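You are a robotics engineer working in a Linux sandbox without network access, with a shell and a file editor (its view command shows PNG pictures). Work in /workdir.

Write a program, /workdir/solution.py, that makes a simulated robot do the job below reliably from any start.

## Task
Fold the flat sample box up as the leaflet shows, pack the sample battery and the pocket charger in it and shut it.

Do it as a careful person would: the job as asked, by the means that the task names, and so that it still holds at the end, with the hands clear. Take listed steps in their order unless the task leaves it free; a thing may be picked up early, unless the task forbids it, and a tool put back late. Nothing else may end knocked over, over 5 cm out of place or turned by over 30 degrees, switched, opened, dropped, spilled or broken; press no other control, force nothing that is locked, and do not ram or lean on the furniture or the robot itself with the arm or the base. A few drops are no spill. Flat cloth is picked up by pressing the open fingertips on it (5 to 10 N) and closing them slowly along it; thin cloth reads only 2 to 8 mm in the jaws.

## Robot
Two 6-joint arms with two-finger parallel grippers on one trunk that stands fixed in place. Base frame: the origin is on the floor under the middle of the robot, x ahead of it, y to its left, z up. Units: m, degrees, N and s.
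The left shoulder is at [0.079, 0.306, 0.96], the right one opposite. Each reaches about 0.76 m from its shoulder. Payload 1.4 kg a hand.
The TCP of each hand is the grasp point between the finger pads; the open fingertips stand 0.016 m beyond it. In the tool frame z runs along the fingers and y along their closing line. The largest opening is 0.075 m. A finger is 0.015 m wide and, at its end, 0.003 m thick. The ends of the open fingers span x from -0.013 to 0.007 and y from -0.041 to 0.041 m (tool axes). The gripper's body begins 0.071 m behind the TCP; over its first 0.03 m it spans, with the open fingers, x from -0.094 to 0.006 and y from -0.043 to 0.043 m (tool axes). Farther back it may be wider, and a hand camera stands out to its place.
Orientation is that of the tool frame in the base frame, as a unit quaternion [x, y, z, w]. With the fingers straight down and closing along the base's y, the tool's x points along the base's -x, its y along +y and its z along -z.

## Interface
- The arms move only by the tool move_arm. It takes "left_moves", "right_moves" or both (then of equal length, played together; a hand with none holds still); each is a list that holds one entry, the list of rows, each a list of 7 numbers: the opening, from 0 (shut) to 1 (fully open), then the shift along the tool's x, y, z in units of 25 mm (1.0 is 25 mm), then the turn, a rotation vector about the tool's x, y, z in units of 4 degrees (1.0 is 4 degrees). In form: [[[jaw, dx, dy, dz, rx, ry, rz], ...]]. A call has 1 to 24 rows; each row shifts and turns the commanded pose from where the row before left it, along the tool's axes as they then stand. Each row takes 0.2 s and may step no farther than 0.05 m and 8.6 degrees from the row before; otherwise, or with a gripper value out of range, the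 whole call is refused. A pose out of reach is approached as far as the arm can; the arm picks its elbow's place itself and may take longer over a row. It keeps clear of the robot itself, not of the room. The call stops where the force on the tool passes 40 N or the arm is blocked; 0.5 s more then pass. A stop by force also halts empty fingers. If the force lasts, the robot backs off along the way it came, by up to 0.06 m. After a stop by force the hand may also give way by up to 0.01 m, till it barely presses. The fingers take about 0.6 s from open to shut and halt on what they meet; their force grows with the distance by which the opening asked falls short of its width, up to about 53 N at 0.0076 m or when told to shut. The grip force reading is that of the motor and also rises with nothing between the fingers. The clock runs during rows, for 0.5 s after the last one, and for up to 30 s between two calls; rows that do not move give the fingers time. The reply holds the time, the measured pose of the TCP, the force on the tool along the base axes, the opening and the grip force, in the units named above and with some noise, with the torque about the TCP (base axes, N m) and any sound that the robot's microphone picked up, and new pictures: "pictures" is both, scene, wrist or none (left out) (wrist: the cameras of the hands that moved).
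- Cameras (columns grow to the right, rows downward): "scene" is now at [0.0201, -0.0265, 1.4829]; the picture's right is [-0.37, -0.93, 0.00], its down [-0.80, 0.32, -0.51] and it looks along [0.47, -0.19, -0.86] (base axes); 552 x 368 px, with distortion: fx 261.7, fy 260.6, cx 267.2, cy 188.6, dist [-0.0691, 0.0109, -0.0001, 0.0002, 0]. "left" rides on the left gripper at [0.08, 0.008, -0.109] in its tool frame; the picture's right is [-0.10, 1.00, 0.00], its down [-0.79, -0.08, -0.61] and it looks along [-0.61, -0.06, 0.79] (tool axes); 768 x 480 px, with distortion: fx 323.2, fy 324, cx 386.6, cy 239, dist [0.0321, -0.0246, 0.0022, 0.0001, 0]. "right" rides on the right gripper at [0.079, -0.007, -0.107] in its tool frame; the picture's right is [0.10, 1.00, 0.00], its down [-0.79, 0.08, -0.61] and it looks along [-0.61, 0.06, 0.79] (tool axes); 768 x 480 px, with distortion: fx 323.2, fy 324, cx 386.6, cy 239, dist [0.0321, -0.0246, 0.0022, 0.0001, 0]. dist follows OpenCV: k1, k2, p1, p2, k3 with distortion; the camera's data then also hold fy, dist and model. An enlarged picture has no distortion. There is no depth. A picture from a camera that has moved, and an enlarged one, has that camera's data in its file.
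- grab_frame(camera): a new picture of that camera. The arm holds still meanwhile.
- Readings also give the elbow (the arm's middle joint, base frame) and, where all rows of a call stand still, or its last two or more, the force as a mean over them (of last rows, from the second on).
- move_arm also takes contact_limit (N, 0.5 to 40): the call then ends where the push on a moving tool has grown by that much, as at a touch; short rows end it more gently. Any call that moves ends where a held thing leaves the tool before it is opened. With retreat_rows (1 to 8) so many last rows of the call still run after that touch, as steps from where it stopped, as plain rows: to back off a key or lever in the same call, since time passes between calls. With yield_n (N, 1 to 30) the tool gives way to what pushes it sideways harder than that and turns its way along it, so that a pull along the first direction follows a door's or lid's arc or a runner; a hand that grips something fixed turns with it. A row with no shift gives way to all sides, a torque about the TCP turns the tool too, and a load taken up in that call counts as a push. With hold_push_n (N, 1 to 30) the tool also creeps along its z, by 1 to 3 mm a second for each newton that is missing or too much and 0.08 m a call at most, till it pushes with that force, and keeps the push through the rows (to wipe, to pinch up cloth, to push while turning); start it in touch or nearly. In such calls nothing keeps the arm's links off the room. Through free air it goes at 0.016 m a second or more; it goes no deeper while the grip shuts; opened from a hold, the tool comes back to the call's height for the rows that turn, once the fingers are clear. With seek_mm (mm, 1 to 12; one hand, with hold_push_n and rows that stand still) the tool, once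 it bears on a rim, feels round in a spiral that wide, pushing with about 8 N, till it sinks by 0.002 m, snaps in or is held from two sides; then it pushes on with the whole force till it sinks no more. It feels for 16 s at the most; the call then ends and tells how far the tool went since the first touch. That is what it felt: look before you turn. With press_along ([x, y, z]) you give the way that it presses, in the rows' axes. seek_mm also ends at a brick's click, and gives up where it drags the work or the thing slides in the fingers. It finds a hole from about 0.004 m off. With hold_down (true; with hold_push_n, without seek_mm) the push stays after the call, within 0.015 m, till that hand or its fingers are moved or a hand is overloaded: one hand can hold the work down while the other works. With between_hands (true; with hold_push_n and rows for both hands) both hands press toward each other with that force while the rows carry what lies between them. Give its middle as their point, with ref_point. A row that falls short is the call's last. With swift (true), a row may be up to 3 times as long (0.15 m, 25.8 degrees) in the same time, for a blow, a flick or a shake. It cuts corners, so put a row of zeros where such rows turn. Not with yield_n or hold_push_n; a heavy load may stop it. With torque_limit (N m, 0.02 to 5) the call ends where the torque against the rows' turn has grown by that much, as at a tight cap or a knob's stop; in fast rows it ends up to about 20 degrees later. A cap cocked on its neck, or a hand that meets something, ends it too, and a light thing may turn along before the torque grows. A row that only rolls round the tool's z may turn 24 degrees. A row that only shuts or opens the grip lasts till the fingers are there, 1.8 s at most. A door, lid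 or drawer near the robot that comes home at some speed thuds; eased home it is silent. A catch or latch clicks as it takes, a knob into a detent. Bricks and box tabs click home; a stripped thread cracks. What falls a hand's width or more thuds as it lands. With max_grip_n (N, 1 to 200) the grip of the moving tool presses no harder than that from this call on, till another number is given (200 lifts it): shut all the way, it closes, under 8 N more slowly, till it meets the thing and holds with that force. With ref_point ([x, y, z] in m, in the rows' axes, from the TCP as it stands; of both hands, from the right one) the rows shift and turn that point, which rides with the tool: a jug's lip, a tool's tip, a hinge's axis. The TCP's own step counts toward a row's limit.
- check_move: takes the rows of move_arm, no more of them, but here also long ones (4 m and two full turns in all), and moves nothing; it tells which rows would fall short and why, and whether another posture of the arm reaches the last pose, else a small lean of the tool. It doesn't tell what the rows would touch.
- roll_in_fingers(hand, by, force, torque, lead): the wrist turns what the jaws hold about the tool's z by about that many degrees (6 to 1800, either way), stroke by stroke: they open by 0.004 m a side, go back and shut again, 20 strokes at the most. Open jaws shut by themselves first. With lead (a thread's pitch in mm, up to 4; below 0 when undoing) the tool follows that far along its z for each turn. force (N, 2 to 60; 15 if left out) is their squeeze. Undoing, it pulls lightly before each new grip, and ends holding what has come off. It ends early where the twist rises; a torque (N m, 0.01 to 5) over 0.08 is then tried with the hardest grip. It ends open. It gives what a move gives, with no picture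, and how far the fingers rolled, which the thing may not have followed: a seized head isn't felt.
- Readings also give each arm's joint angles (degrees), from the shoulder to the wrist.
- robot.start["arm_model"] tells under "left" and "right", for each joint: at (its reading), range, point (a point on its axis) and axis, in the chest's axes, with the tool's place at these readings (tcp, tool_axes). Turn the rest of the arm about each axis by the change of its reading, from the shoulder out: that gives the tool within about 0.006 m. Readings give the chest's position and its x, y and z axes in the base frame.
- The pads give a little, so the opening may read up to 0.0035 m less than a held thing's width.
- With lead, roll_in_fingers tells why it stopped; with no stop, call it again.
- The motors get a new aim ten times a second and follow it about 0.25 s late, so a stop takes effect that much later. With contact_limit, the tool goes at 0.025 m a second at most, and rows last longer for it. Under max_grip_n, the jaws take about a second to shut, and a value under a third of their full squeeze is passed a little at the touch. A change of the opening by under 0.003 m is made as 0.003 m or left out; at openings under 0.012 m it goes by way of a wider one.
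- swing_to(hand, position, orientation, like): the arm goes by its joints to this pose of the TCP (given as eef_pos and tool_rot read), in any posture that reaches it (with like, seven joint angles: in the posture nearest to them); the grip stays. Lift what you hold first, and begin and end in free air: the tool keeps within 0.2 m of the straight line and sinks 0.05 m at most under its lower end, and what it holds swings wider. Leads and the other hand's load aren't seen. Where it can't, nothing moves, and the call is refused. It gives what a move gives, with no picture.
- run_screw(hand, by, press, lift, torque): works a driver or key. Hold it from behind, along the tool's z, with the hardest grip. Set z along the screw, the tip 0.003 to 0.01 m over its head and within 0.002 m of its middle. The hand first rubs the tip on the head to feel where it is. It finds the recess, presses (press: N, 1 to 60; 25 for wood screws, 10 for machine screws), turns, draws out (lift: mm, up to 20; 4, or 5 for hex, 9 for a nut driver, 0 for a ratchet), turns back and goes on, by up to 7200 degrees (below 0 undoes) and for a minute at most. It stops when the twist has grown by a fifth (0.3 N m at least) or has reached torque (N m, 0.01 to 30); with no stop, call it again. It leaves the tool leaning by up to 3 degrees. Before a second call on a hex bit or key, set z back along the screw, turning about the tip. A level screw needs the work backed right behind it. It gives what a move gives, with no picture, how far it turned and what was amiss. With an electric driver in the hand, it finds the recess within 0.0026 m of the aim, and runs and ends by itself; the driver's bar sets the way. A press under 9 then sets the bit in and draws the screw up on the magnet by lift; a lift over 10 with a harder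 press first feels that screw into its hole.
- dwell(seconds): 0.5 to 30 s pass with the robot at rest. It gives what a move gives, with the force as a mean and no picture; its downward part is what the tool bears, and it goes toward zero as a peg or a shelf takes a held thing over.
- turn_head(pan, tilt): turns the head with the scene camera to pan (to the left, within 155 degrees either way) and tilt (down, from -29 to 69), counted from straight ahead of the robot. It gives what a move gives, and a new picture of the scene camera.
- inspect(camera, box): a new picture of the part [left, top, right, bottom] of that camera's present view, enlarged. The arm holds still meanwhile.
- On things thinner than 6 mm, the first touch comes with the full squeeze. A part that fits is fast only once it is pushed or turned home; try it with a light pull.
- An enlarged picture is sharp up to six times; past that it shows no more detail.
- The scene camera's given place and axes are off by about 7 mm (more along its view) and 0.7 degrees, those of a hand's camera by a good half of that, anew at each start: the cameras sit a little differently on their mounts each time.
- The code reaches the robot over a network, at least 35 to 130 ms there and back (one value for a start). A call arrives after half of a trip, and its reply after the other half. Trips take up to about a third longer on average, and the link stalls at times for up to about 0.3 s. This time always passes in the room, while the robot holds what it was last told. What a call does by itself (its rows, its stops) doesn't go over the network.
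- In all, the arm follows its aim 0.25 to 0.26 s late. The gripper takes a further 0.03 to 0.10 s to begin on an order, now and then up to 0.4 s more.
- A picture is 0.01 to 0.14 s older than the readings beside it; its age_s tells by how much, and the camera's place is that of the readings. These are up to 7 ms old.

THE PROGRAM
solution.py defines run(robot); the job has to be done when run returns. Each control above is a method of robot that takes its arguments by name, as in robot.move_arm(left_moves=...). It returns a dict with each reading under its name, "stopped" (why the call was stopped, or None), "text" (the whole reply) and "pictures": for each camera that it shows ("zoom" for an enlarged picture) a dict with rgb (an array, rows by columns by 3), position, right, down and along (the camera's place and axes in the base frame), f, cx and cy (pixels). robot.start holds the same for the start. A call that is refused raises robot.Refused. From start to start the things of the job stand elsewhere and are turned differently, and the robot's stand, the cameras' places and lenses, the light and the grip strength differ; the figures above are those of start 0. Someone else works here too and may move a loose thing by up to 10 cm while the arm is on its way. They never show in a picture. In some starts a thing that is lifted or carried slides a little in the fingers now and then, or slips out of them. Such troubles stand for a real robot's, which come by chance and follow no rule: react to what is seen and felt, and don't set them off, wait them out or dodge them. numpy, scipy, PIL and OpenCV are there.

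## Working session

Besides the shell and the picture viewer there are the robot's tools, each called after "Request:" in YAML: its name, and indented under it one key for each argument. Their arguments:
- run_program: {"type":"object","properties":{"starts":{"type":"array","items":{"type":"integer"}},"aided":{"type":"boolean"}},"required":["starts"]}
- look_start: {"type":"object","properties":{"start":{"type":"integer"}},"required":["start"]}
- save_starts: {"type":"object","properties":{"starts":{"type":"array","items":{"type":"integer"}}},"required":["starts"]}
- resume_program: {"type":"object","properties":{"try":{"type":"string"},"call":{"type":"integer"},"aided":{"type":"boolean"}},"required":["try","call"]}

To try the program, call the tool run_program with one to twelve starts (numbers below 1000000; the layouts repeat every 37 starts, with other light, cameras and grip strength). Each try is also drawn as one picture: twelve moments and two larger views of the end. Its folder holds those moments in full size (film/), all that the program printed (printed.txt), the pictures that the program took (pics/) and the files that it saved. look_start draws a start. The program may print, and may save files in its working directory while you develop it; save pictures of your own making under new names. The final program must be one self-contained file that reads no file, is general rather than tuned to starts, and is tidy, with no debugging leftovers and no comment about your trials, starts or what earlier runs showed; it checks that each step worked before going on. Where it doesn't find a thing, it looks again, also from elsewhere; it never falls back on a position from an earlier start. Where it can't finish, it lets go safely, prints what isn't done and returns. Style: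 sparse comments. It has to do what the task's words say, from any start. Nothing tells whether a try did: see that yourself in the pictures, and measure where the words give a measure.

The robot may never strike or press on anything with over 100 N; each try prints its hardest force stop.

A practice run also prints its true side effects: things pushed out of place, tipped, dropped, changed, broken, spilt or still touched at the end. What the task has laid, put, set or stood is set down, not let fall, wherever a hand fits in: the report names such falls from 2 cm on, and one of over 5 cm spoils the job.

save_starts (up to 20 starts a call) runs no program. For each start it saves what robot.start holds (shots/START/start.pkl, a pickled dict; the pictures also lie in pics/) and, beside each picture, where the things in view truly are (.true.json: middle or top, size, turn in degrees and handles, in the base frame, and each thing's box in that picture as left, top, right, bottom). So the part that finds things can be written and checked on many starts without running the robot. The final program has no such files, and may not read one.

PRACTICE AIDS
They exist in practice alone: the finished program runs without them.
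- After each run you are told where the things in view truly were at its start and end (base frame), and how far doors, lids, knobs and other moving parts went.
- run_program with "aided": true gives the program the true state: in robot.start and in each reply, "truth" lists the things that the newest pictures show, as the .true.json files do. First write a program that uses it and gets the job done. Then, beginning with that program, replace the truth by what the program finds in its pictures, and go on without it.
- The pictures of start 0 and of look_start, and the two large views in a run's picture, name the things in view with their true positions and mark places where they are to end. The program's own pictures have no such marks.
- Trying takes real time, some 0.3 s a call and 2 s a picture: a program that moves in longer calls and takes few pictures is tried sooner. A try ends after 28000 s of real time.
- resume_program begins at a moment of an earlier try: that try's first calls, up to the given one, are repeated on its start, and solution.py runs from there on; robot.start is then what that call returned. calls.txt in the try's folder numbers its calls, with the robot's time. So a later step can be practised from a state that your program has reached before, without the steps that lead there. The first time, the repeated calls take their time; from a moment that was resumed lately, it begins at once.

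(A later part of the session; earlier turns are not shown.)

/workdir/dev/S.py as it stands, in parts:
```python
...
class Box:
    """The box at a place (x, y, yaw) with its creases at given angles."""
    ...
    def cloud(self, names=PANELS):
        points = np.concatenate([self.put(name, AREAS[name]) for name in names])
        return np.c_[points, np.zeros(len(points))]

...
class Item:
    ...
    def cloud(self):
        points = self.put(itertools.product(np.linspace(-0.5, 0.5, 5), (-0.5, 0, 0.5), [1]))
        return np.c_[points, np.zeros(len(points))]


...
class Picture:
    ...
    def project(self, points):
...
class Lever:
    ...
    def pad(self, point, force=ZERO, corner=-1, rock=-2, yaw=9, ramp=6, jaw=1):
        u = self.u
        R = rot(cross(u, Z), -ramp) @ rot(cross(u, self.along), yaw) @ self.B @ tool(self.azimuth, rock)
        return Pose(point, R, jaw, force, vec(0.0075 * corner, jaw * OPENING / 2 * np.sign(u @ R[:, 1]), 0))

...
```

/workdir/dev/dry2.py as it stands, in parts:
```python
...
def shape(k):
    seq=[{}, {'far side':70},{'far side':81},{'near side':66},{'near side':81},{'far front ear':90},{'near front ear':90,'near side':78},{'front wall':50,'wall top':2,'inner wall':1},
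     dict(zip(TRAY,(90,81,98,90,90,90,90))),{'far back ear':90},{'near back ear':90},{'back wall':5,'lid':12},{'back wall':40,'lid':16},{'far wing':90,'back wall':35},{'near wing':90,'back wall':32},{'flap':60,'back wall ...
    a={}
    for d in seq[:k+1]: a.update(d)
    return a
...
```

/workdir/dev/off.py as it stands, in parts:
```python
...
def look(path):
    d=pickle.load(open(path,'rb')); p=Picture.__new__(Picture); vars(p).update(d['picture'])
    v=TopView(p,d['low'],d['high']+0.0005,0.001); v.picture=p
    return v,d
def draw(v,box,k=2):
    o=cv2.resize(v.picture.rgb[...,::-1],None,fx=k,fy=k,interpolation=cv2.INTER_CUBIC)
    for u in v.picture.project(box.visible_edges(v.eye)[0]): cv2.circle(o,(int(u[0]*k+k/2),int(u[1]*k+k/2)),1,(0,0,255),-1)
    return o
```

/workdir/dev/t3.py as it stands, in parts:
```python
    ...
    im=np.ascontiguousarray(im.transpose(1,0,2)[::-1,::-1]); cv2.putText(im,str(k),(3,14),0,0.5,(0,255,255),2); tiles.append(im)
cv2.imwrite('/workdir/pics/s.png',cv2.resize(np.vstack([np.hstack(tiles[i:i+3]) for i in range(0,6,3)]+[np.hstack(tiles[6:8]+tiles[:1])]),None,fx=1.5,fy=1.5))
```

```bash
cd /workdir && cat src/f_folds.py
```

```text
PINCH = 0.005  # the opening that holds card firmly


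class Hold:
    """A hand that keeps the box in place, by pressing on its floor or by gripping a side."""

    def __init__(self, cell, arm, panel, point, R, box=None):
        self.cell, self.arm, self.panel, box = cell, arm, panel, box or cell.box
        self.pose = Pose(box.at('floor', *point), box.B @ R, 0)

    def make_room(self, work, shapes):
        """Varies the pose to keep clear of the other hand's work and of the box in these shapes."""
        if isinstance(self.cell, Rehearsal):
            return
        arm, other, B, start = self.arm, self.cell.other(self.arm), self.cell.box.B, self.pose
        bodies = [other.body(q, jaw, command) for q, command, jaw in self.cell.legs(other, work)]
        bodies = [np.concatenate(balls) for balls in zip(*bodies)]
        names = [name for name in PANELS if name not in ('floor', self.panel)]
        obstacles = np.concatenate([box.cloud(names) for box in shapes] + [self.cell.table.wall])
        seed = arm.solve(start.tip, start.R)[0]

        def varied(x):
            return Pose(start.tip + B[:, :2] @ x[:2] / 100, expm(B @ x[2:] / 8) @ start.R, 0, -10 * Z)

        def score(x):
            pose = varied(x)
            q, miss = arm.solve(pose.tip, pose.R, seed)
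            command = arm.loaded(q, pose)
            space = room(arm.body(q, 0, command), bodies, obstacles)
            return min(space, 0.015, arm.slack(q, command)) - miss - 0.0004 * x @ x

        freedom = np.eye(5) if self.panel == 'floor' else np.eye(5)[1:3]
        self.pose = varied(climb(score, np.zeros(5), freedom, 2)[0]).but()

    def hover(self):
        if self.panel == 'floor':
            return self.pose.but(0.03 * Z)
        return self.pose.but(0.035 * (Z - 0.5 * self.pose.R[:, 2]), 0.5)

    def pressed(self, press, pull=ZERO):
        return self.pose.but(force=pull - press * Z)

    def land(self, press):
        pose = self.pose
        if self.panel == 'floor':
            way = [pose.but(0.02 * Z), pose.but(0.01 * Z), pose, pose]
        else:
            way = [pose.but(jaw=0.5), pose.but(jaw=0.2), pose.but(jaw=0.2), pose, pose, pose]
        self.cell.go({self.arm: way + [self.pressed(press / 3), self.pressed(press)]})

    def leave(self):
        opened = self.pose.but(jaw=0 if self.panel == 'floor' else 0.5)
        self.cell.go({self.arm: [self.pose, self.pose, opened, opened, self.hover()]})


def side_hold(cell, sx, box=None):
    return Hold(cell, cell.right, part('side', sx), (0.0865 * sx, -0.021, 0.04), tool(90, 43), box)


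def floor_hold(cell, x, y, R):
    return Hold(cell, cell.left, 'floor', (x, y, CARD), R)


class Lever:
    """The pad of an open hand's outer finger, which wedges up the free edge of a flat panel."""

    def __init__(self, box, outward, azimuth, rim):
        self.u, self.B, self.azimuth, self.rim = box.B @ outward, box.B, azimuth, rim
        self.along = box.B @ rot(Z, azimuth) @ X

    def pad(self, point, force=ZERO, corner=-1, rock=-2, yaw=9, ramp=6, jaw=1):
        u = self.u
        R = rot(cross(u, Z), -ramp) @ rot(cross(u, self.along), yaw) @ self.B @ tool(self.azimuth, rock)
        return Pose(point, R, jaw, force, vec(0.0075 * corner, jaw * OPENING / 2 * np.sign(u @ R[:, 1]), 0))

    def under(self, angle, depth, force=ZERO, jaw=1, rock=30):
        point = self.rim(angle) - depth * (Z + 0.15 * self.u) - 0.013 * self.along
        return self.pad(point, force, 1, rock, -6, min(12, 4 + angle / 5), jaw)

    def wedge(self, push, lift, angles):
        """One corner of the pad lifts the edge by friction, then the other rolls in under it."""
        u, rim = self.u, self.rim
        out, force = rim(0) + 0.008 * u, lift * Z - push * u
        landing = [self.pad(out + 0.03 * Z, rock=10), self.pad(out + 0.012 * Z, rock=2), self.pad(out),
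                   self.pad(out, -3 * Z), self.pad(out, -3 * Z), self.pad(rim(0), -3 * u - 2 * Z)]
        return landing + [self.pad(rim(0), -push * u - Z)] * 2, [
            self.pad(rim(angles[0]), force, rock=0), self.pad(rim(angles[1]), force, rock=25),
            self.pad(rim(angles[2]), force, rock=25, yaw=-9)]

    def lift(self, cell, arm, hold, press, push, lift, angles, way, shapes, height):
        """Gets under the edge, which is at that height, and takes it along way: (angle, pose)."""
        landing, rolling = self.wedge(push, lift, angles)
        if height > TABLE + 0.022:
            start = min(range(90), key=lambda angle: abs(self.rim(angle)[2] - height))
            ready = self.under(start, 0.014).but(0.014 * self.u)
            landing, rolling = [ready.but(0.035 * Z), ready], []
            way = [(angle, pose) for angle, pose in way if angle > start] or way[-1:]
        way = rolling + [pose for _, pose in way]
        hold.make_room(landing + way, shapes)
        cell.approach({hold.arm: hold.hover(), arm: landing[0]})
        hold.land(press)
        pulls = [hold.pressed(press, self.u * (-0.6 * pose.force @ self.u)) for pose in landing + way]
        cell.go({arm: landing[1:], hold.arm: pulls[1:len(landing)]})
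        cell.go({arm: way, hold.arm: pulls[len(landing):]}, step=0.012, turn=5)


def side_holder(cell, sx):
    if sx > 0:
        return floor_hold(cell, -0.058, -0.004, tool(0, 28, 90))
    return floor_hold(cell, 0.002, 0.032, tool(-115, 27, -82))


def lift_side(cell, sx):
    box, arm, side, hold = cell.box, cell.right, part('side', sx), side_holder(cell, sx)
    lever = Lever(box, X * sx, 90, lambda a: box.bent(side, a).at(side, 0.1445 * sx, -0.025, -CARD))

    def push(angle, share=1):
        (s, c), u = sincos(angle), lever.u
        force = -6 * u + max(-1, 3.5 - angle / 12) * Z if angle < 50 else 3.2 * (c * Z * 0.5 - s * u)
        return lever.under(angle, min(0.009, 0.005 + angle / 12e3), force * share,
                           1 if angle < 70 else 0.4, min(35, 22 + angle / 4))

    way = [(angle, push(angle)) for angle in (25, 42, 58, 74, 88, 100, 110, 116)]
    lever.lift(cell, arm, hold, 15, 7, 3, (5, 10, 12), way,
               [box.bent(side, 116)], lever.rim(box[side])[2])
    cell.wait(3)
    free = push(72, 0)
    cell.go({arm: [push(104, 0), push(88, 0), free, free.but(0.05 * Z)], hold.arm: [hold.pressed(12)]})
    hold.leave()


def set_side(cell, sx):
    """Bends a side far past upright, so that it stands nearly upright by itself."""
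    box, arm, side, hold = cell.box, cell.right, part('side', sx), side_holder(cell, sx)
    u = box.B[:, 0] * sx

    def push(angle, force=0):
        bent = box.bent(side, angle)
        outward, _, normal = bent.axes(side)
        R = rot(cross(u, Z), -np.interp(angle, (90, 130), (15, 5))) @ box.B @ tool(90, 35)
        return Pose(bent.at(side, 0.1265 * sx, -0.03, -CARD), R, 0,
                    force * (normal - 0.2 * sx * outward * (angle > 100)),
                    vec(0.0075, -0.003 * np.sign(u @ R[:, 1]), 0))

    ready = push(60).but(u * max(0.008, 0.058 * sincos(box[side])[1] - 0.01))
    way = [push(*step) for step in ((70, 3), (90, 3), (105, 3), (120, 4), (130, 5), (140, 6), (148, 6), (152, 6))]
    hold.make_room([ready] + way, [box.bent(side, 138)])
    cell.approach({hold.arm: hold.hover(), arm: ready.but(0.04 * Z)})
    hold.land(12)
    cell.go({arm: [ready] + way, hold.arm: [hold.pressed(12, 2 * u)]}, step=0.012)
    cell.wait(12)
    free = push(70)
    cell.go({arm: [push(angle) for angle in range(140, 65, -15)] + [free, free.but(0.05 * Z)],
             hold.arm: [hold.pressed(12)]}, step=0.015)
    hold.leave()


def crease(cell, arm, hold, take, away, bend, ease, shapes):
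    """Grips a panel by its faces, bends it well past its goal, lets it set, and eases it back."""
    leave = ease[-1].but(-0.045 * ease[-1].R[:, 2])
    hold.make_room([take.but(away), take] + bend + [leave], shapes)
    cell.approach({hold.arm: hold.hover(), arm: take.but(away)})
    hold.land(9)
    cell.go({arm: [take] + [bend[0].but(jaw=0.25)] * 2 + [bend[0]] * 4})
    cell.feel_card(arm)
    cell.go({arm: bend}, step=0.015)
    cell.wait(10)
    cell.go({arm: ease + ease[-1:] + [leave]})
    hold.leave()


def eased(grip, goal):
    steps = ((goal, 0.1), (135, 0.1), (120, 0.2), (105, 0.2), (92, 0.3), (90, 0.4))
    return [grip(angle).but(jaw=jaw) for angle, jaw in steps]


def fold_ear(cell, end, sx):
    box, side, ear = cell.box, part('side', sx), part('front ear' if end < 0 else 'back ear', sx)
    if end > 0:
        arm, hold, upright, lean = cell.left, side_hold(cell, -sx), 90, 4 if sx > 0 else -14
    elif sx > 0:
        arm, hold, upright, lean = cell.right, floor_hold(cell, -0.016, 0.049, tool(-74, 42, 21)), 87, 0
    else:
        arm, hold, upright, lean = cell.right, floor_hold(cell, 0.012, 0.05, tool(-92, 41, -58)), 87, 0

    def grip(angle, wall=upright):
        bent = box.bent((side, ear), wall, angle)
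        up, away, _ = box.bent((side, ear), upright, max(angle, first)).axes(ear) * sx
        return Pose(bent.at(ear, 0.1235 * sx, 0.108 * end), tool_axes(away * end, -up) @ rot(Y, lean), PINCH)

    first = max(box[ear], 25 if end > 0 > sx else 12)
    bend = [grip(angle) for angle in np.linspace(first, 152, 11)]
    ease = eased(grip, 152) + [grip(90, box[side]).but(jaw=0.4)]
    take = grip(box[ear], box[side]).but(jaw=0.5)
    crease(cell, arm, hold, take, -0.035 * take.R[:, 2], bend, ease, [box.bent(ear, 90), box.bent(ear, 150)])


def lift_front(cell):
    box, arm, hold = cell.box, cell.right, floor_hold(cell, 0, 0.025, tool(-90, 46, -65))

    def rim(angle):
        give = min(11, angle / 2)
        return box.bent(FRONT, angle, give, give).at('inner wall', 0.015, -0.1892, -CARD)

    def push(angle):
        force = sincos(angle + 15)[1] * Z - 2.5 * lever.u
        return lever.under(angle, min(0.014, 0.005 + angle / 5e3), force, 1 if angle < 45 else 0.5)

    lever = Lever(box, -Y, 0, rim)
    way = [(angle, push(angle)) for angle in (15, 25, 35, 50, 65, 78, 84)]
    lever.lift(cell, arm, hold, 12, 4.5, 1.5, (2, 4, 5), way, [box.bent(FRONT, 90, 10, 10)],
               box.at('inner wall', 0, -0.1892)[2])
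    cell.wait(5)
    ease = [lever.under(angle, 0.012, jaw=0.5) for angle in (75, 60, 45, 35)]
    cell.go({arm: ease + [ease[-1].but(0.06 * Z)], hold.arm: [hold.pressed(12)]}, step=0.015)
    hold.leave()


def roll_front(cell):
    """Rolls the inner wall in over the ears, and presses its tabs home."""
    box, arm = cell.box, cell.right
    hold = Hold(cell, cell.left, 'far side', (0.086, 0.03, 0.034), tool(-90, 36))
    front, rolled = box['front wall'], box['wall top'] + box['inner wall']

    def push(wall, roll, force=0, inward=0, span=None, lean=0):
        """One finger on the inner wall; the other a span away, or else beside the near side."""
        roll = max(roll, rolled)
        top, reach = min(90, 0.78 * roll), np.interp(roll, (108, 150), (0.032, 0.04))
        bent = box.bent(FRONT, wall, top, roll - top)
        point = bent.at('inner wall', -0.046, -0.1316 - reach, -0.003)
        if span is None:
            here = (point - box.at('floor', 0, 0)) @ box.B
            outside = vec(-0.109, here[1] - 0.005, max(0.045, here[2] - 0.04))
            span = here - outside - inward * (vec(-0.085, -0.041, 0.045) - outside)
        y, width = unit(span), np.linalg.norm(span)
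        down = unit(y * y[2] - Z)
        return Pose(point, box.B @ tool_axes(cross(y, down), down) @ rot(Y, -lean),
                    min(1, width / OPENING), bent.axes('inner wall')[2] * force + box.B[:, 0] * inward,
                    vec(0.005 * y[0], width / 2, 0))

    def at_wall(x, z, jaw=0, rock=0, press=0):
        return Pose(box.at('floor', x, -0.062, z), box.B @ rot(X, rock) @ tool(0, 15), jaw, -press * Z)

    def pinch(jaw=0, rock=0, press=0):
        return at_wall(-0.046, 0.02, jaw, rock, press)

    def press(x, force):
        return [at_wall(x, z, 0, 0, share * force) for z, share in (
            (0.08, 0), (0.08, 0), (0.068, 0), (0.06, 0), (0.06, 0.25), (0.06, 0.6), (0.06, 0.6),
            (0.06, 1), (0.06, 1), (0.06, 1), (0.06, 0), (0.08, 0))]

    ready = push(front - 5, 0)
    capture = [ready.but(-0.03 * box.bent(FRONT[0], front - 5).axes('inner wall')[2]), ready,
               push(max(front, 65), 10, 1.5), push(88, 20, 3), push(88, 40, 4), push(88, 55, 4.5)]
    # The hand's other finger brings the near side upright before the wall wraps its ear.
    capture += [push(88, 60, 4.5, inward) for inward in (0, 0.33, 0.66, 1, 1, 1)]
    capture += [push(90, *angle_force, 1) for angle_force in ((70, 5.5), (82, 6), (95, 6.5), (108, 6.5))]
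    capture += [push(90, 108, 6.5, 0, vec(*span) / 1e3, lean) for *span, lean in (
        (62, 16, 6, 0), (68, 28, -12, 0), (48, 56, -12, 8), (0, 75, 0, 15))]
    roll = [push(90, angle, 5, 0, width * Y, 15) for angle, width in ((128, 0.075), (150, 0.068), (165, 0.045))]
    # Rocking the pinch lifts the tabs over the floor, and rocking it back sinks them in their slots.
    seat = [pinch()] * 8 + [pinch(0, 10)] * 8 + [pinch(0, -17, 8)] * 4 + [pinch(0.4, -17, 8)] * 3
    seat += [at_wall(-0.046, 0.03, 0.4), at_wall(-0.046, 0.08, 0.4)]
    if front > 78 and front + rolled > 245:
        capture, roll = [at_wall(-0.046, 0.08, 0.6)], [pinch(0.6)]
    hold.make_room(capture + roll + seat[::3] + press(-0.02, 20)[::4], [box.bent(FRONT, 90, 50, 15)])
    cell.approach({hold.arm: hold.hover(), arm: capture[0]})
    hold.land(9)
    cell.go({arm: capture, hold.arm: [hold.pressed(9, -2 * box.B[:, 1])]}, step=0.012, turn=5)
    cell.wait(5)
    cell.go({arm: roll + seat, hold.arm: [hold.pressed(9)]}, step=0.012, turn=5)
    for x, force in ((-0.02, 20), (-0.045, 22), (-0.01, 26)):
        if cell.clicks < 2:
            cell.go({arm: press(x, force)}, step=0.012)
    hold.leave()


def lift_lid(cell):
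    """Raises the flap's edge far enough for a finger to pass under it."""
    box, arm, hold = cell.box, cell.left, side_hold(cell, -1)

    def rim(angle):
        give = min(0.6 * angle, 22)
        return box.bent(BACK, angle, give, give / 3).at('flap', 0.015, 0.2978, -CARD)

    def push(angle):
        force = sincos(angle + 15)[1] * Z - 2 * lever.u
        return lever.under(angle, min(0.014, 0.005 + angle / 3e3), force)

    lever = Lever(box, Y, 0, rim)
    way = [(angle, push(angle)) for angle in (11, 19, 27, 34)]
    lever.lift(cell, arm, hold, 10, 4.5, 1.5, (1.5, 3.1, 3.8), way, [box], box.at('flap', 0, 0.2978)[2])
    cell.wait(8)
    ease = [lever.under(angle, 0.012).but(0.01 * lever.u) for angle in (27, 19, 8)]
    cell.go({arm: ease + [ease[-1].but(0.02 * lever.u + 0.05 * Z)], hold.arm: [hold.pressed(10)]}, step=0.015)
    hold.leave()


def flap_grip(box, rock, pitch=0):
    point = box.at('flap', 0, 0.272)
    point[2] = max(point[2], TABLE + 0.022)
    across, outward, _ = box.bent('flap', max(box['flap'], pitch - box['back wall'] - box['lid'])).axes('flap')
    return Pose(point, tool_axes(-across, -outward) @ rot(Y, -rock), PINCH)


def fold_back(cell):
    box = cell.box

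    def grip(back, lid):
        return flap_grip(box.bent(BACK, back, lid, 0), 20, 30)

    take = flap_grip(box, 20, 30).but(jaw=0.55)
    way = [angles for angles in ((20, 14), (35, 10), (50, 8), (65, 6), (80, 5), (91, 4))
           if angles[0] > box['back wall']]
    bend = [take.but(jaw=PINCH)] + [pose.but(force=-1.5 * pose.R[:, 2]) for pose in itertools.starmap(grip, way)]
    ease = [grip(back, 5) for back in (78, 66, 54)] + [grip(50, 5).but(jaw=0.5)]
    crease(cell, cell.left, side_hold(cell, -1), take, 0.04 * box.axes('flap')[1], bend, ease, [box])


def fold_wing(cell, sx):
    box, wing = cell.box, part('wing', sx)
    first, goal, lean = max(box[wing], 12 if sx > 0 else 25), 154, 9

    def grip(angle):
        back = np.interp(angle, (first, first + 40), (box['back wall'], max(box['back wall'], 50)))
        raised = box.bent('back wall', back)
        outward, along, normal = raised.bent(wing, max(angle, first)).axes(wing)
        R = rot(cross(outward * sx, -along), lean) @ tool_axes(-outward * sx, -along)
        return Pose(raised.bent(wing, angle).at(wing, 0.118 * sx, 0.208), R, PINCH)

    take = grip(box[wing]).but(jaw=0.6)
    bend = [grip(angle) for angle in np.linspace(first, goal, 10)]
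    crease(cell, cell.left, side_hold(cell, -1), take, 0.045 * box.axes(wing)[1], bend,
           eased(grip, goal), [box])


def fold_flap(cell):
    box = cell.box

    def grip(angle):
        back = min(box['back wall'], 134 - box['lid'] - angle)
        return flap_grip(box.bent(('back wall', 'flap'), back, angle), 30)

    take = grip(box['flap']).but(jaw=0.6)
    bend = [grip(angle) for angle in np.linspace(box['flap'], 106, 9)]
    ease = [grip(90), grip(75), grip(62), grip(62).but(jaw=0.5)]
    crease(cell, cell.left, side_hold(cell, -1), take, 0.04 * box.axes('flap')[1], bend, ease, [box])


def shut(cell):
    """The left hand swings the lid over while the right one steadies the box and tucks the flap in."""
    box, left, right = cell.box, cell.left, cell.right
    B, ahead = box.B, box.B[:, 1]

    def swing(back, lid, reach, tilt=None, force=0, backstop=0):
        """One finger on the lid; the other comes to lie behind the back wall."""
        bent = box.bent(BACK, back, lid)
        point = bent.at('lid', 0, 0.1244 + reach, -0.003)
        if tilt is None:
            tilt = np.degrees(np.arccos((0.0705 - (point - box.at('floor', 0, 0)) @ ahead) / 0.078))
        return Pose(point, B @ rot(X, -tilt) @ tool(0, 20), 1,
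                    bent.axes('lid')[2] * force - ahead * backstop, -0.039 * Y)

    def over(lid, force, backstop):
        return swing(90, lid, 0.052, None, force, backstop)

    def steady(force=0):
        return Pose(box.at('floor', 0, -0.07, 0.043), B @ rot(X, 62) @ tool(0, 15), 0, ahead * force)

    def tuck(lid, flap, force=0, reach=0.038, off=0):
        bent = box.bent(BACK, 90, lid, flap)
        R = B @ rot(X, np.interp(flap, (65, 105), (30, 48))) @ tool(0, 15)
        return Pose(bent.at('flap', 0, 0.2475 + reach, -0.003 - off), R, 0, bent.axes('flap')[2] * force)

    def on_lid(lid, force=0):
        point = box.bent(BACK, 90, lid).at('lid', 0, 0.232, -0.002)
        return Pose(point, B @ rot(X, 45) @ tool(0, 15), 0, -force * Z)

    def flush(up, force=0):
        """One finger on the lid and one on the wall's top, which stops it level."""
        return Pose(box.at('floor', 0, -0.051, 0.0595 + up), B @ tool(0, 15), 0.3, -force * Z)

    def both(*pairs):
        cell.go(dict(zip((left, right), map(list, zip(*pairs)))), step=0.012, turn=5)

    back, lid, flap = (box[name] for name in BACK)
    if back < 80 or lid < 66:
        touch = swing(back, lid, 0.108, 70)
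        cell.approach({left: touch.but(0.04 * ahead), right: steady().but(-0.025 * ahead)})
        both((touch, steady()), (swing(max(back, 60), max(lid, 8), 0.105, 70, 1), steady(0.5)),
             (swing(80, max(lid, 14), 0.1, 70, 1.5), steady(1)),
             (swing(90, max(lid, 18), 0.085, 70, 2), steady(1.5)),
             (swing(90, 26, 0.065, 70, 3), steady(2.5)), (swing(90, 38, 0.056, 66, 3.5), steady(2.5)),
             (swing(90, 45, 0.054, 62, 3.5), steady(1.5)), (over(51, 3.5, 0), steady(1.5)))
        ready = tuck(52, flap, off=0.018)
        cell.go({right: [steady(), steady().but(-0.05 * ahead), ready.but(-0.04 * ahead), ready]})
        both(*[(over(52, 2, backstop), tuck(*flap_push)) for backstop, *flap_push in (
            (0.3, 53, flap + 8, 0.8, 0.039), (1, 55, 80, 2.2, 0.039), (2, 57, 92, 3.4),
            (3, 57, 104, 4.2, 0.037), (3.4, 58, 110, 4.4, 0.036), (3.4, 58, 110, 4.4, 0.036))])
        both(*[(over(lid, 2, 3.4), tuck(lid + 1, 108, 4.3, 0.034)) for lid in (61, 66, 70, 70)])
        free = tuck(70, 100, 0, 0.032)
        clear = free.but(0.015 * Z - 0.03 * ahead)
        both(*[(over(70, 4, 0.5), pose) for pose in (
            free, clear, on_lid(70).but(0.02 * Z - 0.03 * ahead), on_lid(70).but(0.008 * Z),
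            on_lid(72), on_lid(76, 3))])
        cell.go({left: [over(70, 0, 0), over(70, 0, 0).but(0.04 * Z + 0.06 * ahead)]})
        cell.go({right: [on_lid(82, 5), on_lid(86, 5), on_lid(86, 5), on_lid(86), flush(0.03)]}, step=0.012)
    else:
        cell.approach({right: flush(0.07)})
    cell.go({right: [flush(0.012), flush(0), flush(0, 5)] + [flush(0, 12)] * 3 + [flush(0), flush(0.05)]},
            step=0.012)
```

```bash
cd /workdir && cat dev/hook.py dev/off.py dev/ed.py build dev/lg dev/tr; ls dev runs | head -150
```

```text
import pickle, glob, time, traceback, os
np.set_printoptions(precision=3, suppress=True, linewidth=200)
class Dev:
    spent = collections.Counter(); n = 0; t = 0; truth = {}; states = {}; looks = []; trace = False; stop = None; shots = False; cams = (); out = open('log.txt', 'w')
def log(*a):
    print(f'[{Dev.n} {Dev.t:.0f}s]', *a, file=Dev.out, flush=True)
def true_box(cell):
    t = Dev.truth.get('flat sample box')
    if not t: return None
    m = cell.arms[0].flip[1]; far, near = ('right', 'left') if m > 0 else ('left', 'right')
    ang = {k: np.nan for k in PANELS if k != 'floor'}
    for n, v in Dev.truth.items():
        k = n[16:].replace('lid wing', 'wing').replace('lid flap', 'flap').replace(far, 'far').replace(near, 'near')
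        if n.startswith('flat sample box') and k in PANELS and 'now' in v: ang[k] = v['now']
    return Box((t['centre'][0], t['centre'][1] * m, t['yaw'] if m > 0 else wrap(180 - t['yaw'])), ang)
def short(n): return ''.join(w[0] for w in n.split()) if ' ' in n else n
ORDER = [part('side', 1), part('side', -1), part('front ear', 1), part('front ear', -1), *FRONT, part('back ear', 1), part('back ear', -1), *BACK, part('wing', 1), part('wing', -1)]
SH = dict(zip(ORDER, 'S+ S- FE+ FE- fr top in BE+ BE- bk lid flap W+ W-'.split()))
def tell(cell, est=True):
    t, b = true_box(cell), cell.box
    if t is None: return f'est {b.place} ' + ' '.join(f'{SH[k]}{b[k]:.0f}' for k in ORDER if abs(b[k]) > 1.5)
    d = b.place - t.place; tilt = Dev.truth['flat sample box'].get('tilt')
    return (f'box {t.place[0]:.3f} {t.place[1]:.3f} {t.place[2]:.0f} err({d[0]*1e3:.0f},{d[1]*1e3:.0f},{wrap(d[2]):.1f})' + (f' TILT{tilt}' if tilt else '') + ' '
        + ' '.join(f'{SH[k]}~{b[k]:.0f}' if np.isnan(t[k]) else f'{SH[k]}={t[k]:.0f}' + (f'(est {b[k]:.0f})' if est and abs(b[k] - t[k]) > 4 else '') for k in ORDER if abs(t[k]) > 1.5 or abs(b[k]) * est > 1.5))
def patch(owner, name):
    def deco(f):
        old = owner[name] if isinstance(owner, dict) else getattr(owner, name)
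        new = lambda *a, **k: f(old, *a, **k)
        owner.__setitem__(name, new) if isinstance(owner, dict) else setattr(owner, name, new)
    return deco
@patch(Rig, 'call')
def _(old, s, control, **k):
    Dev.n += 1
    t0 = time.time(); r = old(s, control, **k); Dev.spent[control] += time.time() - t0; Dev.t = r.get('t', Dev.t)
    if r.get('pictures') or control == 'start':
        for t in r.get('truth', []): Dev.truth[t['name']] = t
    if control == 'move_arm':
        for n in [n for n in Dev.truth if n.startswith('flat sample box ')]: del Dev.truth[n]
    if r.get('heard'): log('heard', r['heard'])
    if r.get('stopped'): log('STOPPED', r['stopped'], '|', r['text'][:300].replace('\n', ' '))
    return r
@patch(Rig, 'go')
def _(old, s, ways, **k):
    import sys
    who = sys._getframe(2).f_code.co_name; who = 'shut' if who == 'both' else who
    if Dev.trace and who not in ('travel', 'let_go') and (Dev.trace is True or who in Dev.trace):
        n = max(map(len, ways.values())); each = Dev.shots
        for i in range(0, n, each or n):
            old(s, {a: (w + w[-1:] * n)[:n][i:i + (each or n)] for a, w in ways.items()}, **k)
            s.head_picture(*s.around_box())
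            for a in Dev.cams: s.call('grab_frame', camera=getattr(s, a).name)
            t = true_box(s) or s.box; txt = ''
            for a, w in ways.items():
                p = w[min(len(w), i + (each or n)) - 1]; tip, R = a.real()
                txt += f" {'L' if a is s.left else 'R'}{((tip + R @ p.at - t.at('floor', 0, 0)) @ t.B * 1e3).round().astype(int)}d{((tip + R @ p.at - p.tip - p.R @ p.at) @ t.B * 1e3).round().astype(int)}F{(a.felt(p.at) @ t.B).round().astype(int)}w{a.width*1e3:.1f}"
            log('   ', who, min(n, i + (each or n)), txt, '|', tell(s, False))
    else: old(s, ways, **k)
@patch(Cell, 'see')
def _(old, s, *groups):
    t0 = time.time(); before = s.box
    try: old(s, *groups)
    finally: log('see', tell(s), f'{time.time()-t0:.0f}s')
@patch(TopView, 'fit')
def _(old, s, box, loose, groups=()):
    b = old(s, box, loose, groups); a = s.agreement(b, s.card)
    if a < 0.88: log('agreement %.2f' % a)
    t = true_box(Dev.cell)
    pickle.dump(dict(picture=Dev.picture.__dict__, low=s.low, high=s.grid[-1, -1], before=(box.place, box.angles), loose=loose, groups=groups, after=(b.place, b.angles), truth=t and (t.place, t.angles)), open(f'look{Dev.n:04d}.pkl', 'wb'))
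    return b
@patch(TopView, '__init__')
def _(old, s, picture, *a):
    Dev.picture = picture; old(s, picture, *a)
@patch(Cell, 'find')
def _(old, s, item):
    old(s, item); t = Dev.truth.get({'battery': 'sample battery', 'charger': 'pocket charger'}[item.name]); m = s.arms[0].flip[1]
    e = t and (item.place - (t['centre'][0], t['centre'][1] * m, (t['yaw'] + 90) * m))
    if t is None or Dev.truth.get('last' + item.name) != t['centre'] or abs(e[:2]).max() > 0.02:
        log('find', item.name, item.place, t and f"err({e[0]*1e3:.0f},{e[1]*1e3:.0f},{wrap(e[2], 180):.0f}) z{t['centre'][2]} tilt{t['tilt']}")
    if t: Dev.truth['last' + item.name] = t['centre']
@patch(Arm, 'learn')
def _(old, s, tip, R, noise):
    p, S = s.real(); n = s.sightings; old(s, tip, R, noise)
    log('learn', s.name, ((tip - p) * 1e3).round(1), np.degrees(logm(R @ S.T)).round(1), 'mount', (np.median(s.mounts or [ZERO], 0) * 1e3).round(1), len(s.mounts), '' if s.sightings > n else 'REJECTED')
@patch(Hitch, '__init__')
def _(old, s, *a):
    log('HITCH', a, ' < '.join(f'{f.name}:{f.lineno}' for f in traceback.extract_stack()[-3:-10:-1] if f.name not in ('<lambda>', '_')))
@patch(globals(), 'attempt')
def _(old, cell, action):
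    Dev.cell = cell
    if cell.table is not None and getattr(action, '__name__', '') == 'act':
        keep = {k: v for k, v in vars(cell).items() if k not in ('robot', 'overview', 'pan')}
        Dev.states[Dev.n] = plain(keep); pickle.dump(Dev.states, open('states.pkl', 'wb'))
        step = next(c.cell_contents for c in action.__closure__ if isinstance(c.cell_contents, Step))
        log('=====', step.name)
        if Dev.stop and Dev.stop(step): raise Finished
    old(cell, action)
class Finished(Exception): pass
def plain(v):
    import io
    class P(pickle.Pickler):
        def persistent_id(s, o): return o.__name__ if isinstance(o, type) and o.__name__ in globals() and globals()[o.__name__] is o else None
        def reducer_override(s, o):
            if type(o).__name__ in ('Arm', 'Box', 'Item', 'Table'): return object.__new__, (type(o),), dict(vars(o))
            return NotImplemented
    f = io.BytesIO(); P(f).dump(v); return f.getvalue()
def unplain(b):
    import io
    class U(pickle.Unpickler):
        def persistent_load(s, n): return globals()[n]
    return U(io.BytesIO(b)).load()
for _n in ('slide_item', 'move_box'):
    @patch(globals(), _n)
    def _(old, cell, *a, _n=_n):
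        log(_n, *[getattr(x, 'name', x) for x in a]); old(cell, *a)
def revive(robot, number, call):
    cell = Cell.__new__(Cell); cell.robot = robot; cell.pan = cell.overview = None
    vars(cell).update(unplain(pickle.load(open(glob.glob(f'/workdir/runs/{number:03d}_*/states.pkl' if isinstance(number, int) else f'/workdir/runs/{number}/states.pkl')[0], 'rb'))[call]))
    Dev.n = call; Dev.cell = cell
    return cell
RESUME = None
real_run = run
def run(robot):
    t0 = time.time()
    try:
        if RESUME:
            cell = revive(robot, *RESUME)
            for i in cell.items: vars(i).setdefault('packed', False)
            if cell.box['far wing'] > 45: globals()['plan'] = lambda c, p=plan: p(c)[5:]
            print(work(cell))
        else: real_run(robot)
    except Finished: pass
    except Exception: log(traceback.format_exc()); print(traceback.format_exc()[-600:])
    log('END', f'{time.time()-t0:.0f}s real', {k: round(v) for k, v in Dev.spent.items()}); print('END', tell(Dev.cell), Dev.n, 'calls')
import sys,pickle,glob,io,os
sys.path.insert(0,'/workdir/dev')
import S
from S import *
np.set_printoptions(precision=3, suppress=True, linewidth=200)
def unplain(b):
    class U(pickle.Unpickler):
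        def persistent_load(s, n): return getattr(S,n)
    return U(io.BytesIO(b)).load()
def state(run,call):
    cell = Cell.__new__(Cell); cell.robot=None; cell.pan=cell.overview=None
    vars(cell).update(unplain(pickle.load(open(glob.glob(f'/workdir/runs/{run}*/states.pkl')[0],'rb'))[call])); return cell
def look(path):
    d=pickle.load(open(path,'rb')); p=Picture.__new__(Picture); vars(p).update(d['picture'])
    v=TopView(p,d['low'],d['high']+0.0005,0.001); v.picture=p
    return v,d
def draw(v,box,k=2):
    o=cv2.resize(v.picture.rgb[...,::-1],None,fx=k,fy=k,interpolation=cv2.INTER_CUBIC)
    for u in v.picture.project(box.visible_edges(v.eye)[0]): cv2.circle(o,(int(u[0]*k+k/2),int(u[1]*k+k/2)),1,(0,0,255),-1)
    return o
def sub(f,a,b):
    f='/workdir/src/'+f.replace('.py','')+'.py' if not f.startswith(('dev','/')) else f
    s=open(f).read(); assert s.count(a)==1,(f,a,s.count(a)); open(f,'w').write(s.replace(a,b))
def swap(f,name,new):
    import re
    f='/workdir/src/'+f.replace('.py','')+'.py'; s=open(f).read()
    m=re.search(r'^( *)(def|class) '+name+r'\b.*?(?=\n\n\1?\S|\n\n\n|\Z)',s,re.S|re.M); ind=m.group(1)
    e=re.compile(r'\n\n+(?= {0,%d}\S)|\n*\Z'%len(ind)).search(s,m.start()); open(f,'w').write(s[:m.start()]+new.strip('\n')+s[e.start():])
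#!/bin/bash
# ./build [hook]: solution.py from src/ (+ a practice hook)
cd /workdir; python3 - "$@" <<'P'
import glob,sys
s='\n\n'.join(open(f).read() for f in sorted(glob.glob('src/*.py')))
open('dev/S.py','w').write(s)
if len(sys.argv)>1: s+='\n\n'+open('dev/hook.py').read()+'\n'+sys.argv[1].replace('\\n','\n')+'\n'
open('solution.py','w').write(s)
P
#!/bin/bash
# compact log: dev/lg 049_start2 [from call] [to call]
awk -v a=${2:-0} -v b=${3:-99999} '{n=substr($1,2)+0; if ($1 !~ /^\[/ || (n>=a && n<=b)) print}' /workdir/runs/$1/log.txt | sed -E 's/S\+[=~](89|90|91) S-[=~](88|89|90|91) FE\+[=~](89|90) FE-[=~](89|90) fr[=~]9[01] top[=~][0-9]+(\(est 81\))? in[=~][0-9]+(\(est 98\))?/TRAY/; s/ [0-9]+s$//; s/ \(the readings are from.*//; s/BE\+[=~](8[6-9]|9[0-5]) BE-[=~](8[6-9]|9[0-5])/BE/' | awk '/=====/{printf "\n%s", $0; next} /\] see/{sub(/^\[[^]]*\] see box/," >"); printf "%s", $0; next} {printf "\n   %s", $0}' | cut -c1-${W:-220}; echo
#!/bin/bash
# compact trace: dev/tr RUN [keep L]
grep -E "\]     |heard|HITCH|=====|\] see|STOPPED" /workdir/runs/$1*/log.txt | sed -E 's/^\[([0-9]+) [0-9]+s\] +[a-z_]+ ([0-9])/\1 #\2/; s/err\([^)]*\)//; s/box 0\.[0-9]* -?0\.[0-9]* //; s/ +/ /g; s/\[ /[/g' | { [ -z "$2" ] && sed -E 's/ L\[[^|R]*//' || cat; } | cut -c1-${W:-170}
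dev:
L.py
S.py
aid.py
an1.py
an10.py
an2.py
an3.py
an4.py
an5.py
an6.py
an7.py
an8.py
an9.py
box.py
cal_fit.pkl
core.py
dry.py
dry2.py
e1.py
e10.py
e11.py
e12.py
e13.py
e14.py
e15.py
e16.py
e17.py
e18.py
e19.py
e2.py
e20.py
e21.py
e3.py
e4.py
e5.py
e6.py
e7.py
e8.py
e9.py
ed.py
geo.py
hook.py
lg
lib0.py
lib1.py
meet.pkl
meetF.pkl
meetx.pkl
o1.py
o10.py
o11.py
o12.py
o13.py
o14.py
o15.py
o2.py
o3.py
o4.py
o5.py
o6.py
o7.py
o8.py
o9.py
off.py
plan.py
rect.py
s1.py
sheet.py
steps.py
sup.pkl
t1.py
t2.py
t3.py
tr
u1.py
u2.py
u3.py
u4.py
u5.py
u6.py
u7.py
u8.py
u9.py
v1.py
vis0.py

runs:
002_start0
004_start5
005_start5
006_start11
007_start11
008_start11
009_start11
010_start11
011_start11
012_start11
013_start11
014_start11
015_start17
016_start17
017_start11
018_start11
019_start11
020_start11
021_start5
022_start5
023_start5
024_start5
025_start5
026_start5
027_start5
028_start5
029_start5
030_start5
031_start5
032_start5
033_start5
034_start5
035_start5
036_start5
037_start5
038_start5
039_start5
040_start5
041_start5
042_start5
043_start0
043_start11
043_start12
043_start17
043_start18
043_start2
043_start4
043_start9
044_start5
045_start5
046_start5
047_start5
048_start5
049_start11
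049_start18
049_start2
050_start18
051_start18
052_start18
053_start18
054_start18
055_start18
```

```bash
cd /workdir && dev/lg 055_start2 340 | head -60; ls runs/055_start2 runs/055_start2/film; tail -80 runs/055_start2/calls.txt | cut -c1-100 | head -5
```

```text
 > 0.388 -0.045 11 err(12,0,1.3) TRAY BE+~80 BE-~93 bk~36 lid=18 W+~90
[340 888s] ===== the near wing
   [342 888s] move_box [ 0.45  -0.048  7.5  ] > 0.438 -0.048 6 err(13,1,1.9) TRAY BE+~80 BE-~93 bk~36 lid~18 W+~90 > 0.438 -0.047 7 err(13,-1,0.5) TRAY BE+~80 BE-~93 bk~36 lid~18 flap=-5(est 0) W+~90 W-=90
[365 957s] ===== the flap > 0.440 -0.047 6 err(13,-2,1.1) TRAY BE+~80 BE-~93 bk~20 lid=19(est 26) flap=62(est 50) W+~90 W-=90
[379 1001s] ===== packing the battery
   [391 1025s] find battery [ 0.423 -0.045 96.625] err(20,-0,1) z0.751 tilt0 > 0.440 -0.047 6 err(13,-2,1.1) TRAY BE+~80 BE-~93 bk~20 lid=19(est 26) flap=62(est 50) W+~90 W-=90
[392 1025s] ===== packing the charger
   [393 1025s] move_box [ 0.365 -0.048  0.   ] > 0.357 -0.043 -1 err(13,-2,1.4) TRAY BE+~80 BE-~93 bk~20 lid=19(est 26) flap=62(est 50) W+~90 W-=90
   [413 1071s] find charger [ 0.41  -0.045 91.125] err(14,-0,1) z0.752 tilt0 > 0.357 -0.043 -1 err(13,-3,1.4) TRAY BE+~80 BE-~93 bk~20 lid=19(est 26) flap=62(est 50) W+~90 W-=90
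[414 1071s] ===== shutting the lid
   [414 1071s] move_box [ 0.41  -0.048  0.   ] > 0.397 -0.041 0 err(13,-1,1.1) TRAY BE+~80 BE-~93 bk~20 lid=19(est 26) flap=62(est 50) W+~90 W-=90 > 0.405 -0.064 -3 err(14,-2,0.4) TRAY BE+~80 BE-~93 bk~42 lid~29 flap~58 
[438 1144s] ===== shutting the lid
   [453 1193s] agreement 0.83 > 0.415 -0.068 -4 err(14,-2,0.6) TRAY BE+~80 BE-~93 bk~61 lid~34 flap~61 W+~64 W-~20
[453 1193s] ===== the far wing
   [453 1193s] move_box [ 0.33   0.154 50.   ]
   [464 1224s] agreement 0.73
   [466 1224s] agreement 0.74
   [470 1228s] agreement 0.74
   [474 1232s] agreement 0.74
   [478 1237s] agreement 0.73
   [482 1242s] agreement 0.74
   [482 1242s] HITCH ('the box is not to be seen',) see:961 < move_box:1603 < arrange:1637 > 0.322 0.158 48 err(10,6,2.8) TRAY BE+=86(est 80) BE-=90 bk=51(est 61) lid=53(est 34) flap=33(est 61) W+=89(est 64) W-=90(est 20
   [485 1244s] agreement 0.75
   [487 1244s] agreement 0.74
   [491 1248s] agreement 0.74
   [495 1252s] agreement 0.74
   [499 1257s] agreement 0.74
   [503 1263s] agreement 0.74
   [503 1263s] HITCH ('the box is not to be seen',) see:961 < attempt:1759 > 0.322 0.158 48 err(11,6,4.2) TRAY BE+=86(est 80) BE-=90 bk=51(est 61) lid=53(est 34) flap=33(est 61) W+=89(est 64) W-=90(est 20)
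[505 1265s] ===== the far wing
   [508 1272s] HITCH ('the box has moved',) approach:1023 < crease:1257 < fold_wing:1428 < act:1782 < attempt:1759
   [510 1275s] HITCH ('a pose is out of reach',) legs:292 < rows:302 < go:321 < let_go:441 < attempt:1763
   [518 1288s] agreement 0.74
   [520 1288s] agreement 0.74
   [524 1293s] agreement 0.75
   [528 1297s] agreement 0.75
   [532 1302s] agreement 0.75
   [536 1308s] agreement 0.75
   [536 1308s] HITCH ('the box is not to be seen',) see:961 < attempt:1759 > 0.321 0.158 49 err(9,6,3.6) TRAY BE+=86(est 80) BE-=90 bk=51(est 61) lid=53(est 34) flap=34(est 61) W+=89(est 64) W-=90(est 20)
[538 1310s] ===== the far wing
   [541 1317s] HITCH ('the box has moved',) approach:1023 < crease:1257 < fold_wing:1428 < act:1782 < attempt:1759
   [543 1320s] HITCH ('a pose is out of reach',) legs:292 < rows:302 < go:321 < let_go:441 < attempt:1763
   [551 1333s] agreement 0.76
   [553 1333s] agreement 0.76
   [557 1338s] agreement 0.76
   [561 1342s] agreement 0.76
   [565 1347s] agreement 0.77
   [569 1353s] agreement 0.77
   [569 1353s] HITCH ('the box is not to be seen',) see:961 < attempt:1759 > 0.317 0.156 51 err(12,9,6.5) TRAY BE+=87(est 80) BE-=90 bk=52(est 61) lid=53(est 34) flap=34(est 61) W+=89(est 64) W-=90(est 20)
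[571 1355s] ===== the far wing
   [574 1363s] HITCH ('the box has moved',) approach:1023 < crease:1257 < fold_wing:1428 < act:1782 < attempt:1759
   [576 1366s] HITCH ('a pose is out of reach',) legs:292 < rows:302 < go:321 < let_go:441 < attempt:1763
   [584 1379s] agreement 0.77
   [586 1379s] agreement 0.76
   [590 1383s] agreement 0.77
   [594 1387s] agreement 0.77
   [598 1393s] agreement 0.77
   [602 1398s] agreement 0.76
   [602 1398s] HITCH ('the box is not to be seen',) see:961 < attempt:1759 > 0.314 0.155 52 err(14,9,5.9) TRAY BE+=87(est 80) BE-=90 bk=52(est 61) lid=53(est 34) flap=34(est 61) W+=89(est 64) W-=90(est 20)
[604 1401s] ===== the far wing
runs/055_start2:
calls.txt
film
film.png
log.txt
look0008.pkl
look0029.pkl
look0042.pkl
look0054.pkl
look0077.pkl
look0092.pkl
look0105.pkl
look0119.pkl
look0134.pkl
look0147.pkl
look0161.pkl
look0175.pkl
look0190.pkl
look0201.pkl
look0224.pkl
look0239.pkl
look0249.pkl
look0263.pkl
look0274.pkl
look0288.pkl
look0303.pkl
look0317.pkl
look0326.pkl
look0340.pkl
look0350.pkl
look0365.pkl
look0379.pkl
look0392.pkl
look0401.pkl
look0414.pkl
look0422.pkl
look0438.pkl
look0453.pkl
look0464.pkl
look0466.pkl
look0470.pkl
look0474.pkl
look0478.pkl
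look0482.pkl
look0485.pkl
look0487.pkl
look0491.pkl
look0495.pkl
look0499.pkl
look0503.pkl
look0518.pkl
look0520.pkl
look0524.pkl
look0528.pkl
look0532.pkl
look0536.pkl
look0551.pkl
look0553.pkl
look0557.pkl
look0561.pkl
look0565.pkl
look0569.pkl
look0584.pkl
look0586.pkl
look0590.pkl
look0594.pkl
look0598.pkl
look0602.pkl
look0617.pkl
look0619.pkl
look0623.pkl
look0627.pkl
look0631.pkl
look0635.pkl
pics
printed.txt
solution.py
states.pkl

runs/055_start2/film:
00_0s.png
01_80s.png
02_176s.png
03_395s.png
04_760s.png
05_1053s.png
06_1232s.png
07_1293s.png
08_1342s.png
09_1386s.png
10_1429s.png
11_1447s.png
558 1340.1 s turn_head
559 1340.2 s inspect
560 1341.7 s turn_head
561 1341.9 s inspect
562 1344.8 s move_arm
```

```bash
cd /workdir && sed -n 440,520p runs/055_start2/calls.txt | cut -c1-150; ls runs/055_start2/pics | grep png | tail -50 | tr '\n' ' '
```

```text
440 1155.3 s move_arm
441 1155.4 s inspect
442 1160.9 s move_arm
443 1163.9 s move_arm
444 1166.8 s move_arm
445 1168.2 s move_arm
446 1171.8 s move_arm
447 1173.7 s move_arm
448 1176.9 s move_arm
449 1181.3 s move_arm
450 1184.8 s move_arm
451 1191.7 s move_arm
452 1192.6 s move_arm
453 1192.7 s inspect
454 1204.8 s move_arm
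455 1204.9 s inspect
456 1208.4 s move_arm
457 1213.4 s move_arm
458 1214.5 s move_arm
459 1215.5 s move_arm
460 1216.5 s move_arm
461 1217.5 s move_arm
462 1219.9 s move_arm
463 1224.4 s move_arm
464 1224.5 s inspect
465 1224.8 s inspect
466 1225.1 s inspect
467 1226.7 s turn_head
468 1226.8 s inspect
469 1228.3 s turn_head
470 1228.4 s inspect
471 1230.0 s turn_head
472 1230.1 s inspect
473 1231.6 s turn_head
474 1231.8 s inspect
475 1234.2 s move_arm
476 1234.3 s grab_frame
477 1236.7 s move_arm
478 1236.8 s inspect
479 1239.3 s move_arm
480 1239.4 s grab_frame
481 1241.8 s move_arm
482 1241.9 s inspect
483 1242.9 s swing_to
484 1243.7 s swing_to
485 1243.8 s inspect
486 1244.5 s inspect
487 1244.8 s inspect
488 1246.6 s turn_head
489 1246.7 s inspect
490 1248.2 s turn_head
491 1248.3 s inspect
492 1250.3 s turn_head
493 1250.4 s inspect
494 1251.9 s turn_head
495 1252.0 s inspect
496 1254.8 s move_arm
497 1254.9 s grab_frame
498 1257.3 s move_arm
499 1257.4 s inspect
500 1260.2 s move_arm
501 1260.3 s grab_frame
502 1262.9 s move_arm
503 1263.0 s inspect
504 1264.4 s swing_to
505 1265.2 s swing_to
506 1270.0 s move_arm
507 1272.4 s move_arm
508 1272.5 s inspect
509 1274.3 s move_arm
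510 1275.3 s move_arm
511 1277.0 s move_arm
512 1278.2 s move_arm
513 1279.2 s move_arm
514 1280.0 s swing_to
515 1280.9 s swing_to
516 1283.5 s move_arm
517 1288.2 s move_arm
518 1288.3 s inspect
519 1289.0 s inspect
520 1289.2 s inspect
588_right.png 590_zoom.png 595_zoom.png 605_zoom.png 606_zoom.png 607_zoom.png 608_scene.png 609_zoom.png 610_scene.png 611_zoom.png 612_scene.png 613_zoom.png 614_scene.png 615_zoom.png 617_left.png 619_zoom.png 621_right.png 623_zoom.png 628_zoom.png 638_zoom.png 639_zoom.png 640_zoom.png 641_scene.png 642_zoom.png 643_scene.png 644_zoom.png 645_scene.png 646_zoom.png 647_scene.png 648_zoom.png 650_left.png 652_zoom.png 654_right.png 656_zoom.png 661_zoom.png 671_zoom.png 672_zoom.png 673_zoom.png 674_scene.png 675_zoom.png 676_scene.png 677_zoom.png 678_scene.png 679_zoom.png 680_scene.png 681_zoom.png 683_left.png 685_zoom.png 687_right.png 689_zoom.png 
```

```bash
cd /workdir && cat > dev/lk.py <<'E'
from off import *
run=sys.argv[1]; ims=[]
for n in sys.argv[2:]:
    v,d=look(glob.glob(f'/workdir/runs/{run}*/look{int(n):04d}.pkl')[0]); b=Box(*d['after'])
    o=draw(v,b) if os.environ.get('D') else cv2.resize(v.picture.rgb[...,::-1],None,fx=2,fy=2,interpolation=cv2.INTER_CUBIC)
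    u=v.picture.project(b.cloud()[:,:3])*2; lo=np.maximum(u.min(0)-70,0).astype(int); hi=(u.max(0)+70).astype(int)
    o=o[lo[1]:hi[1],lo[0]:hi[0]]; o=cv2.resize(o,(int(o.shape[1]*440/o.shape[0]),440)); cv2.putText(o,n,(5,20),0,.7,(0,0,255),2); ims.append(o)
rows=[np.hstack(ims[i:i+3]) for i in range(0,len(ims),3)]; w=max(r.shape[1] for r in rows)
cv2.imwrite('/workdir/pics/s.png',np.vstack([np.pad(r,((0,0),(0,w-r.shape[1]),(0,0))) for r in rows]))
E
python3 dev/lk.py 055_start2 422 438 453
```

```text
(no output)
```

View /workdir/pics/s.png

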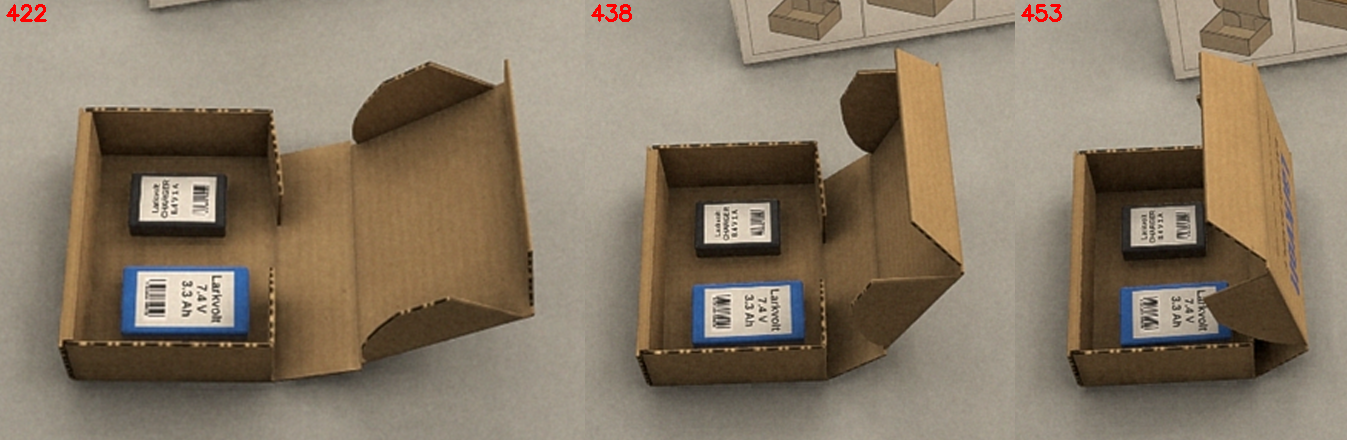

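```bash
cd /workdir && ./build "RESUME=('055_start2',414); Dev.trace=('shut',); Dev.shots=1; Dev.stop=lambda step: Dev.n>420"
```

```text
(no output)
```

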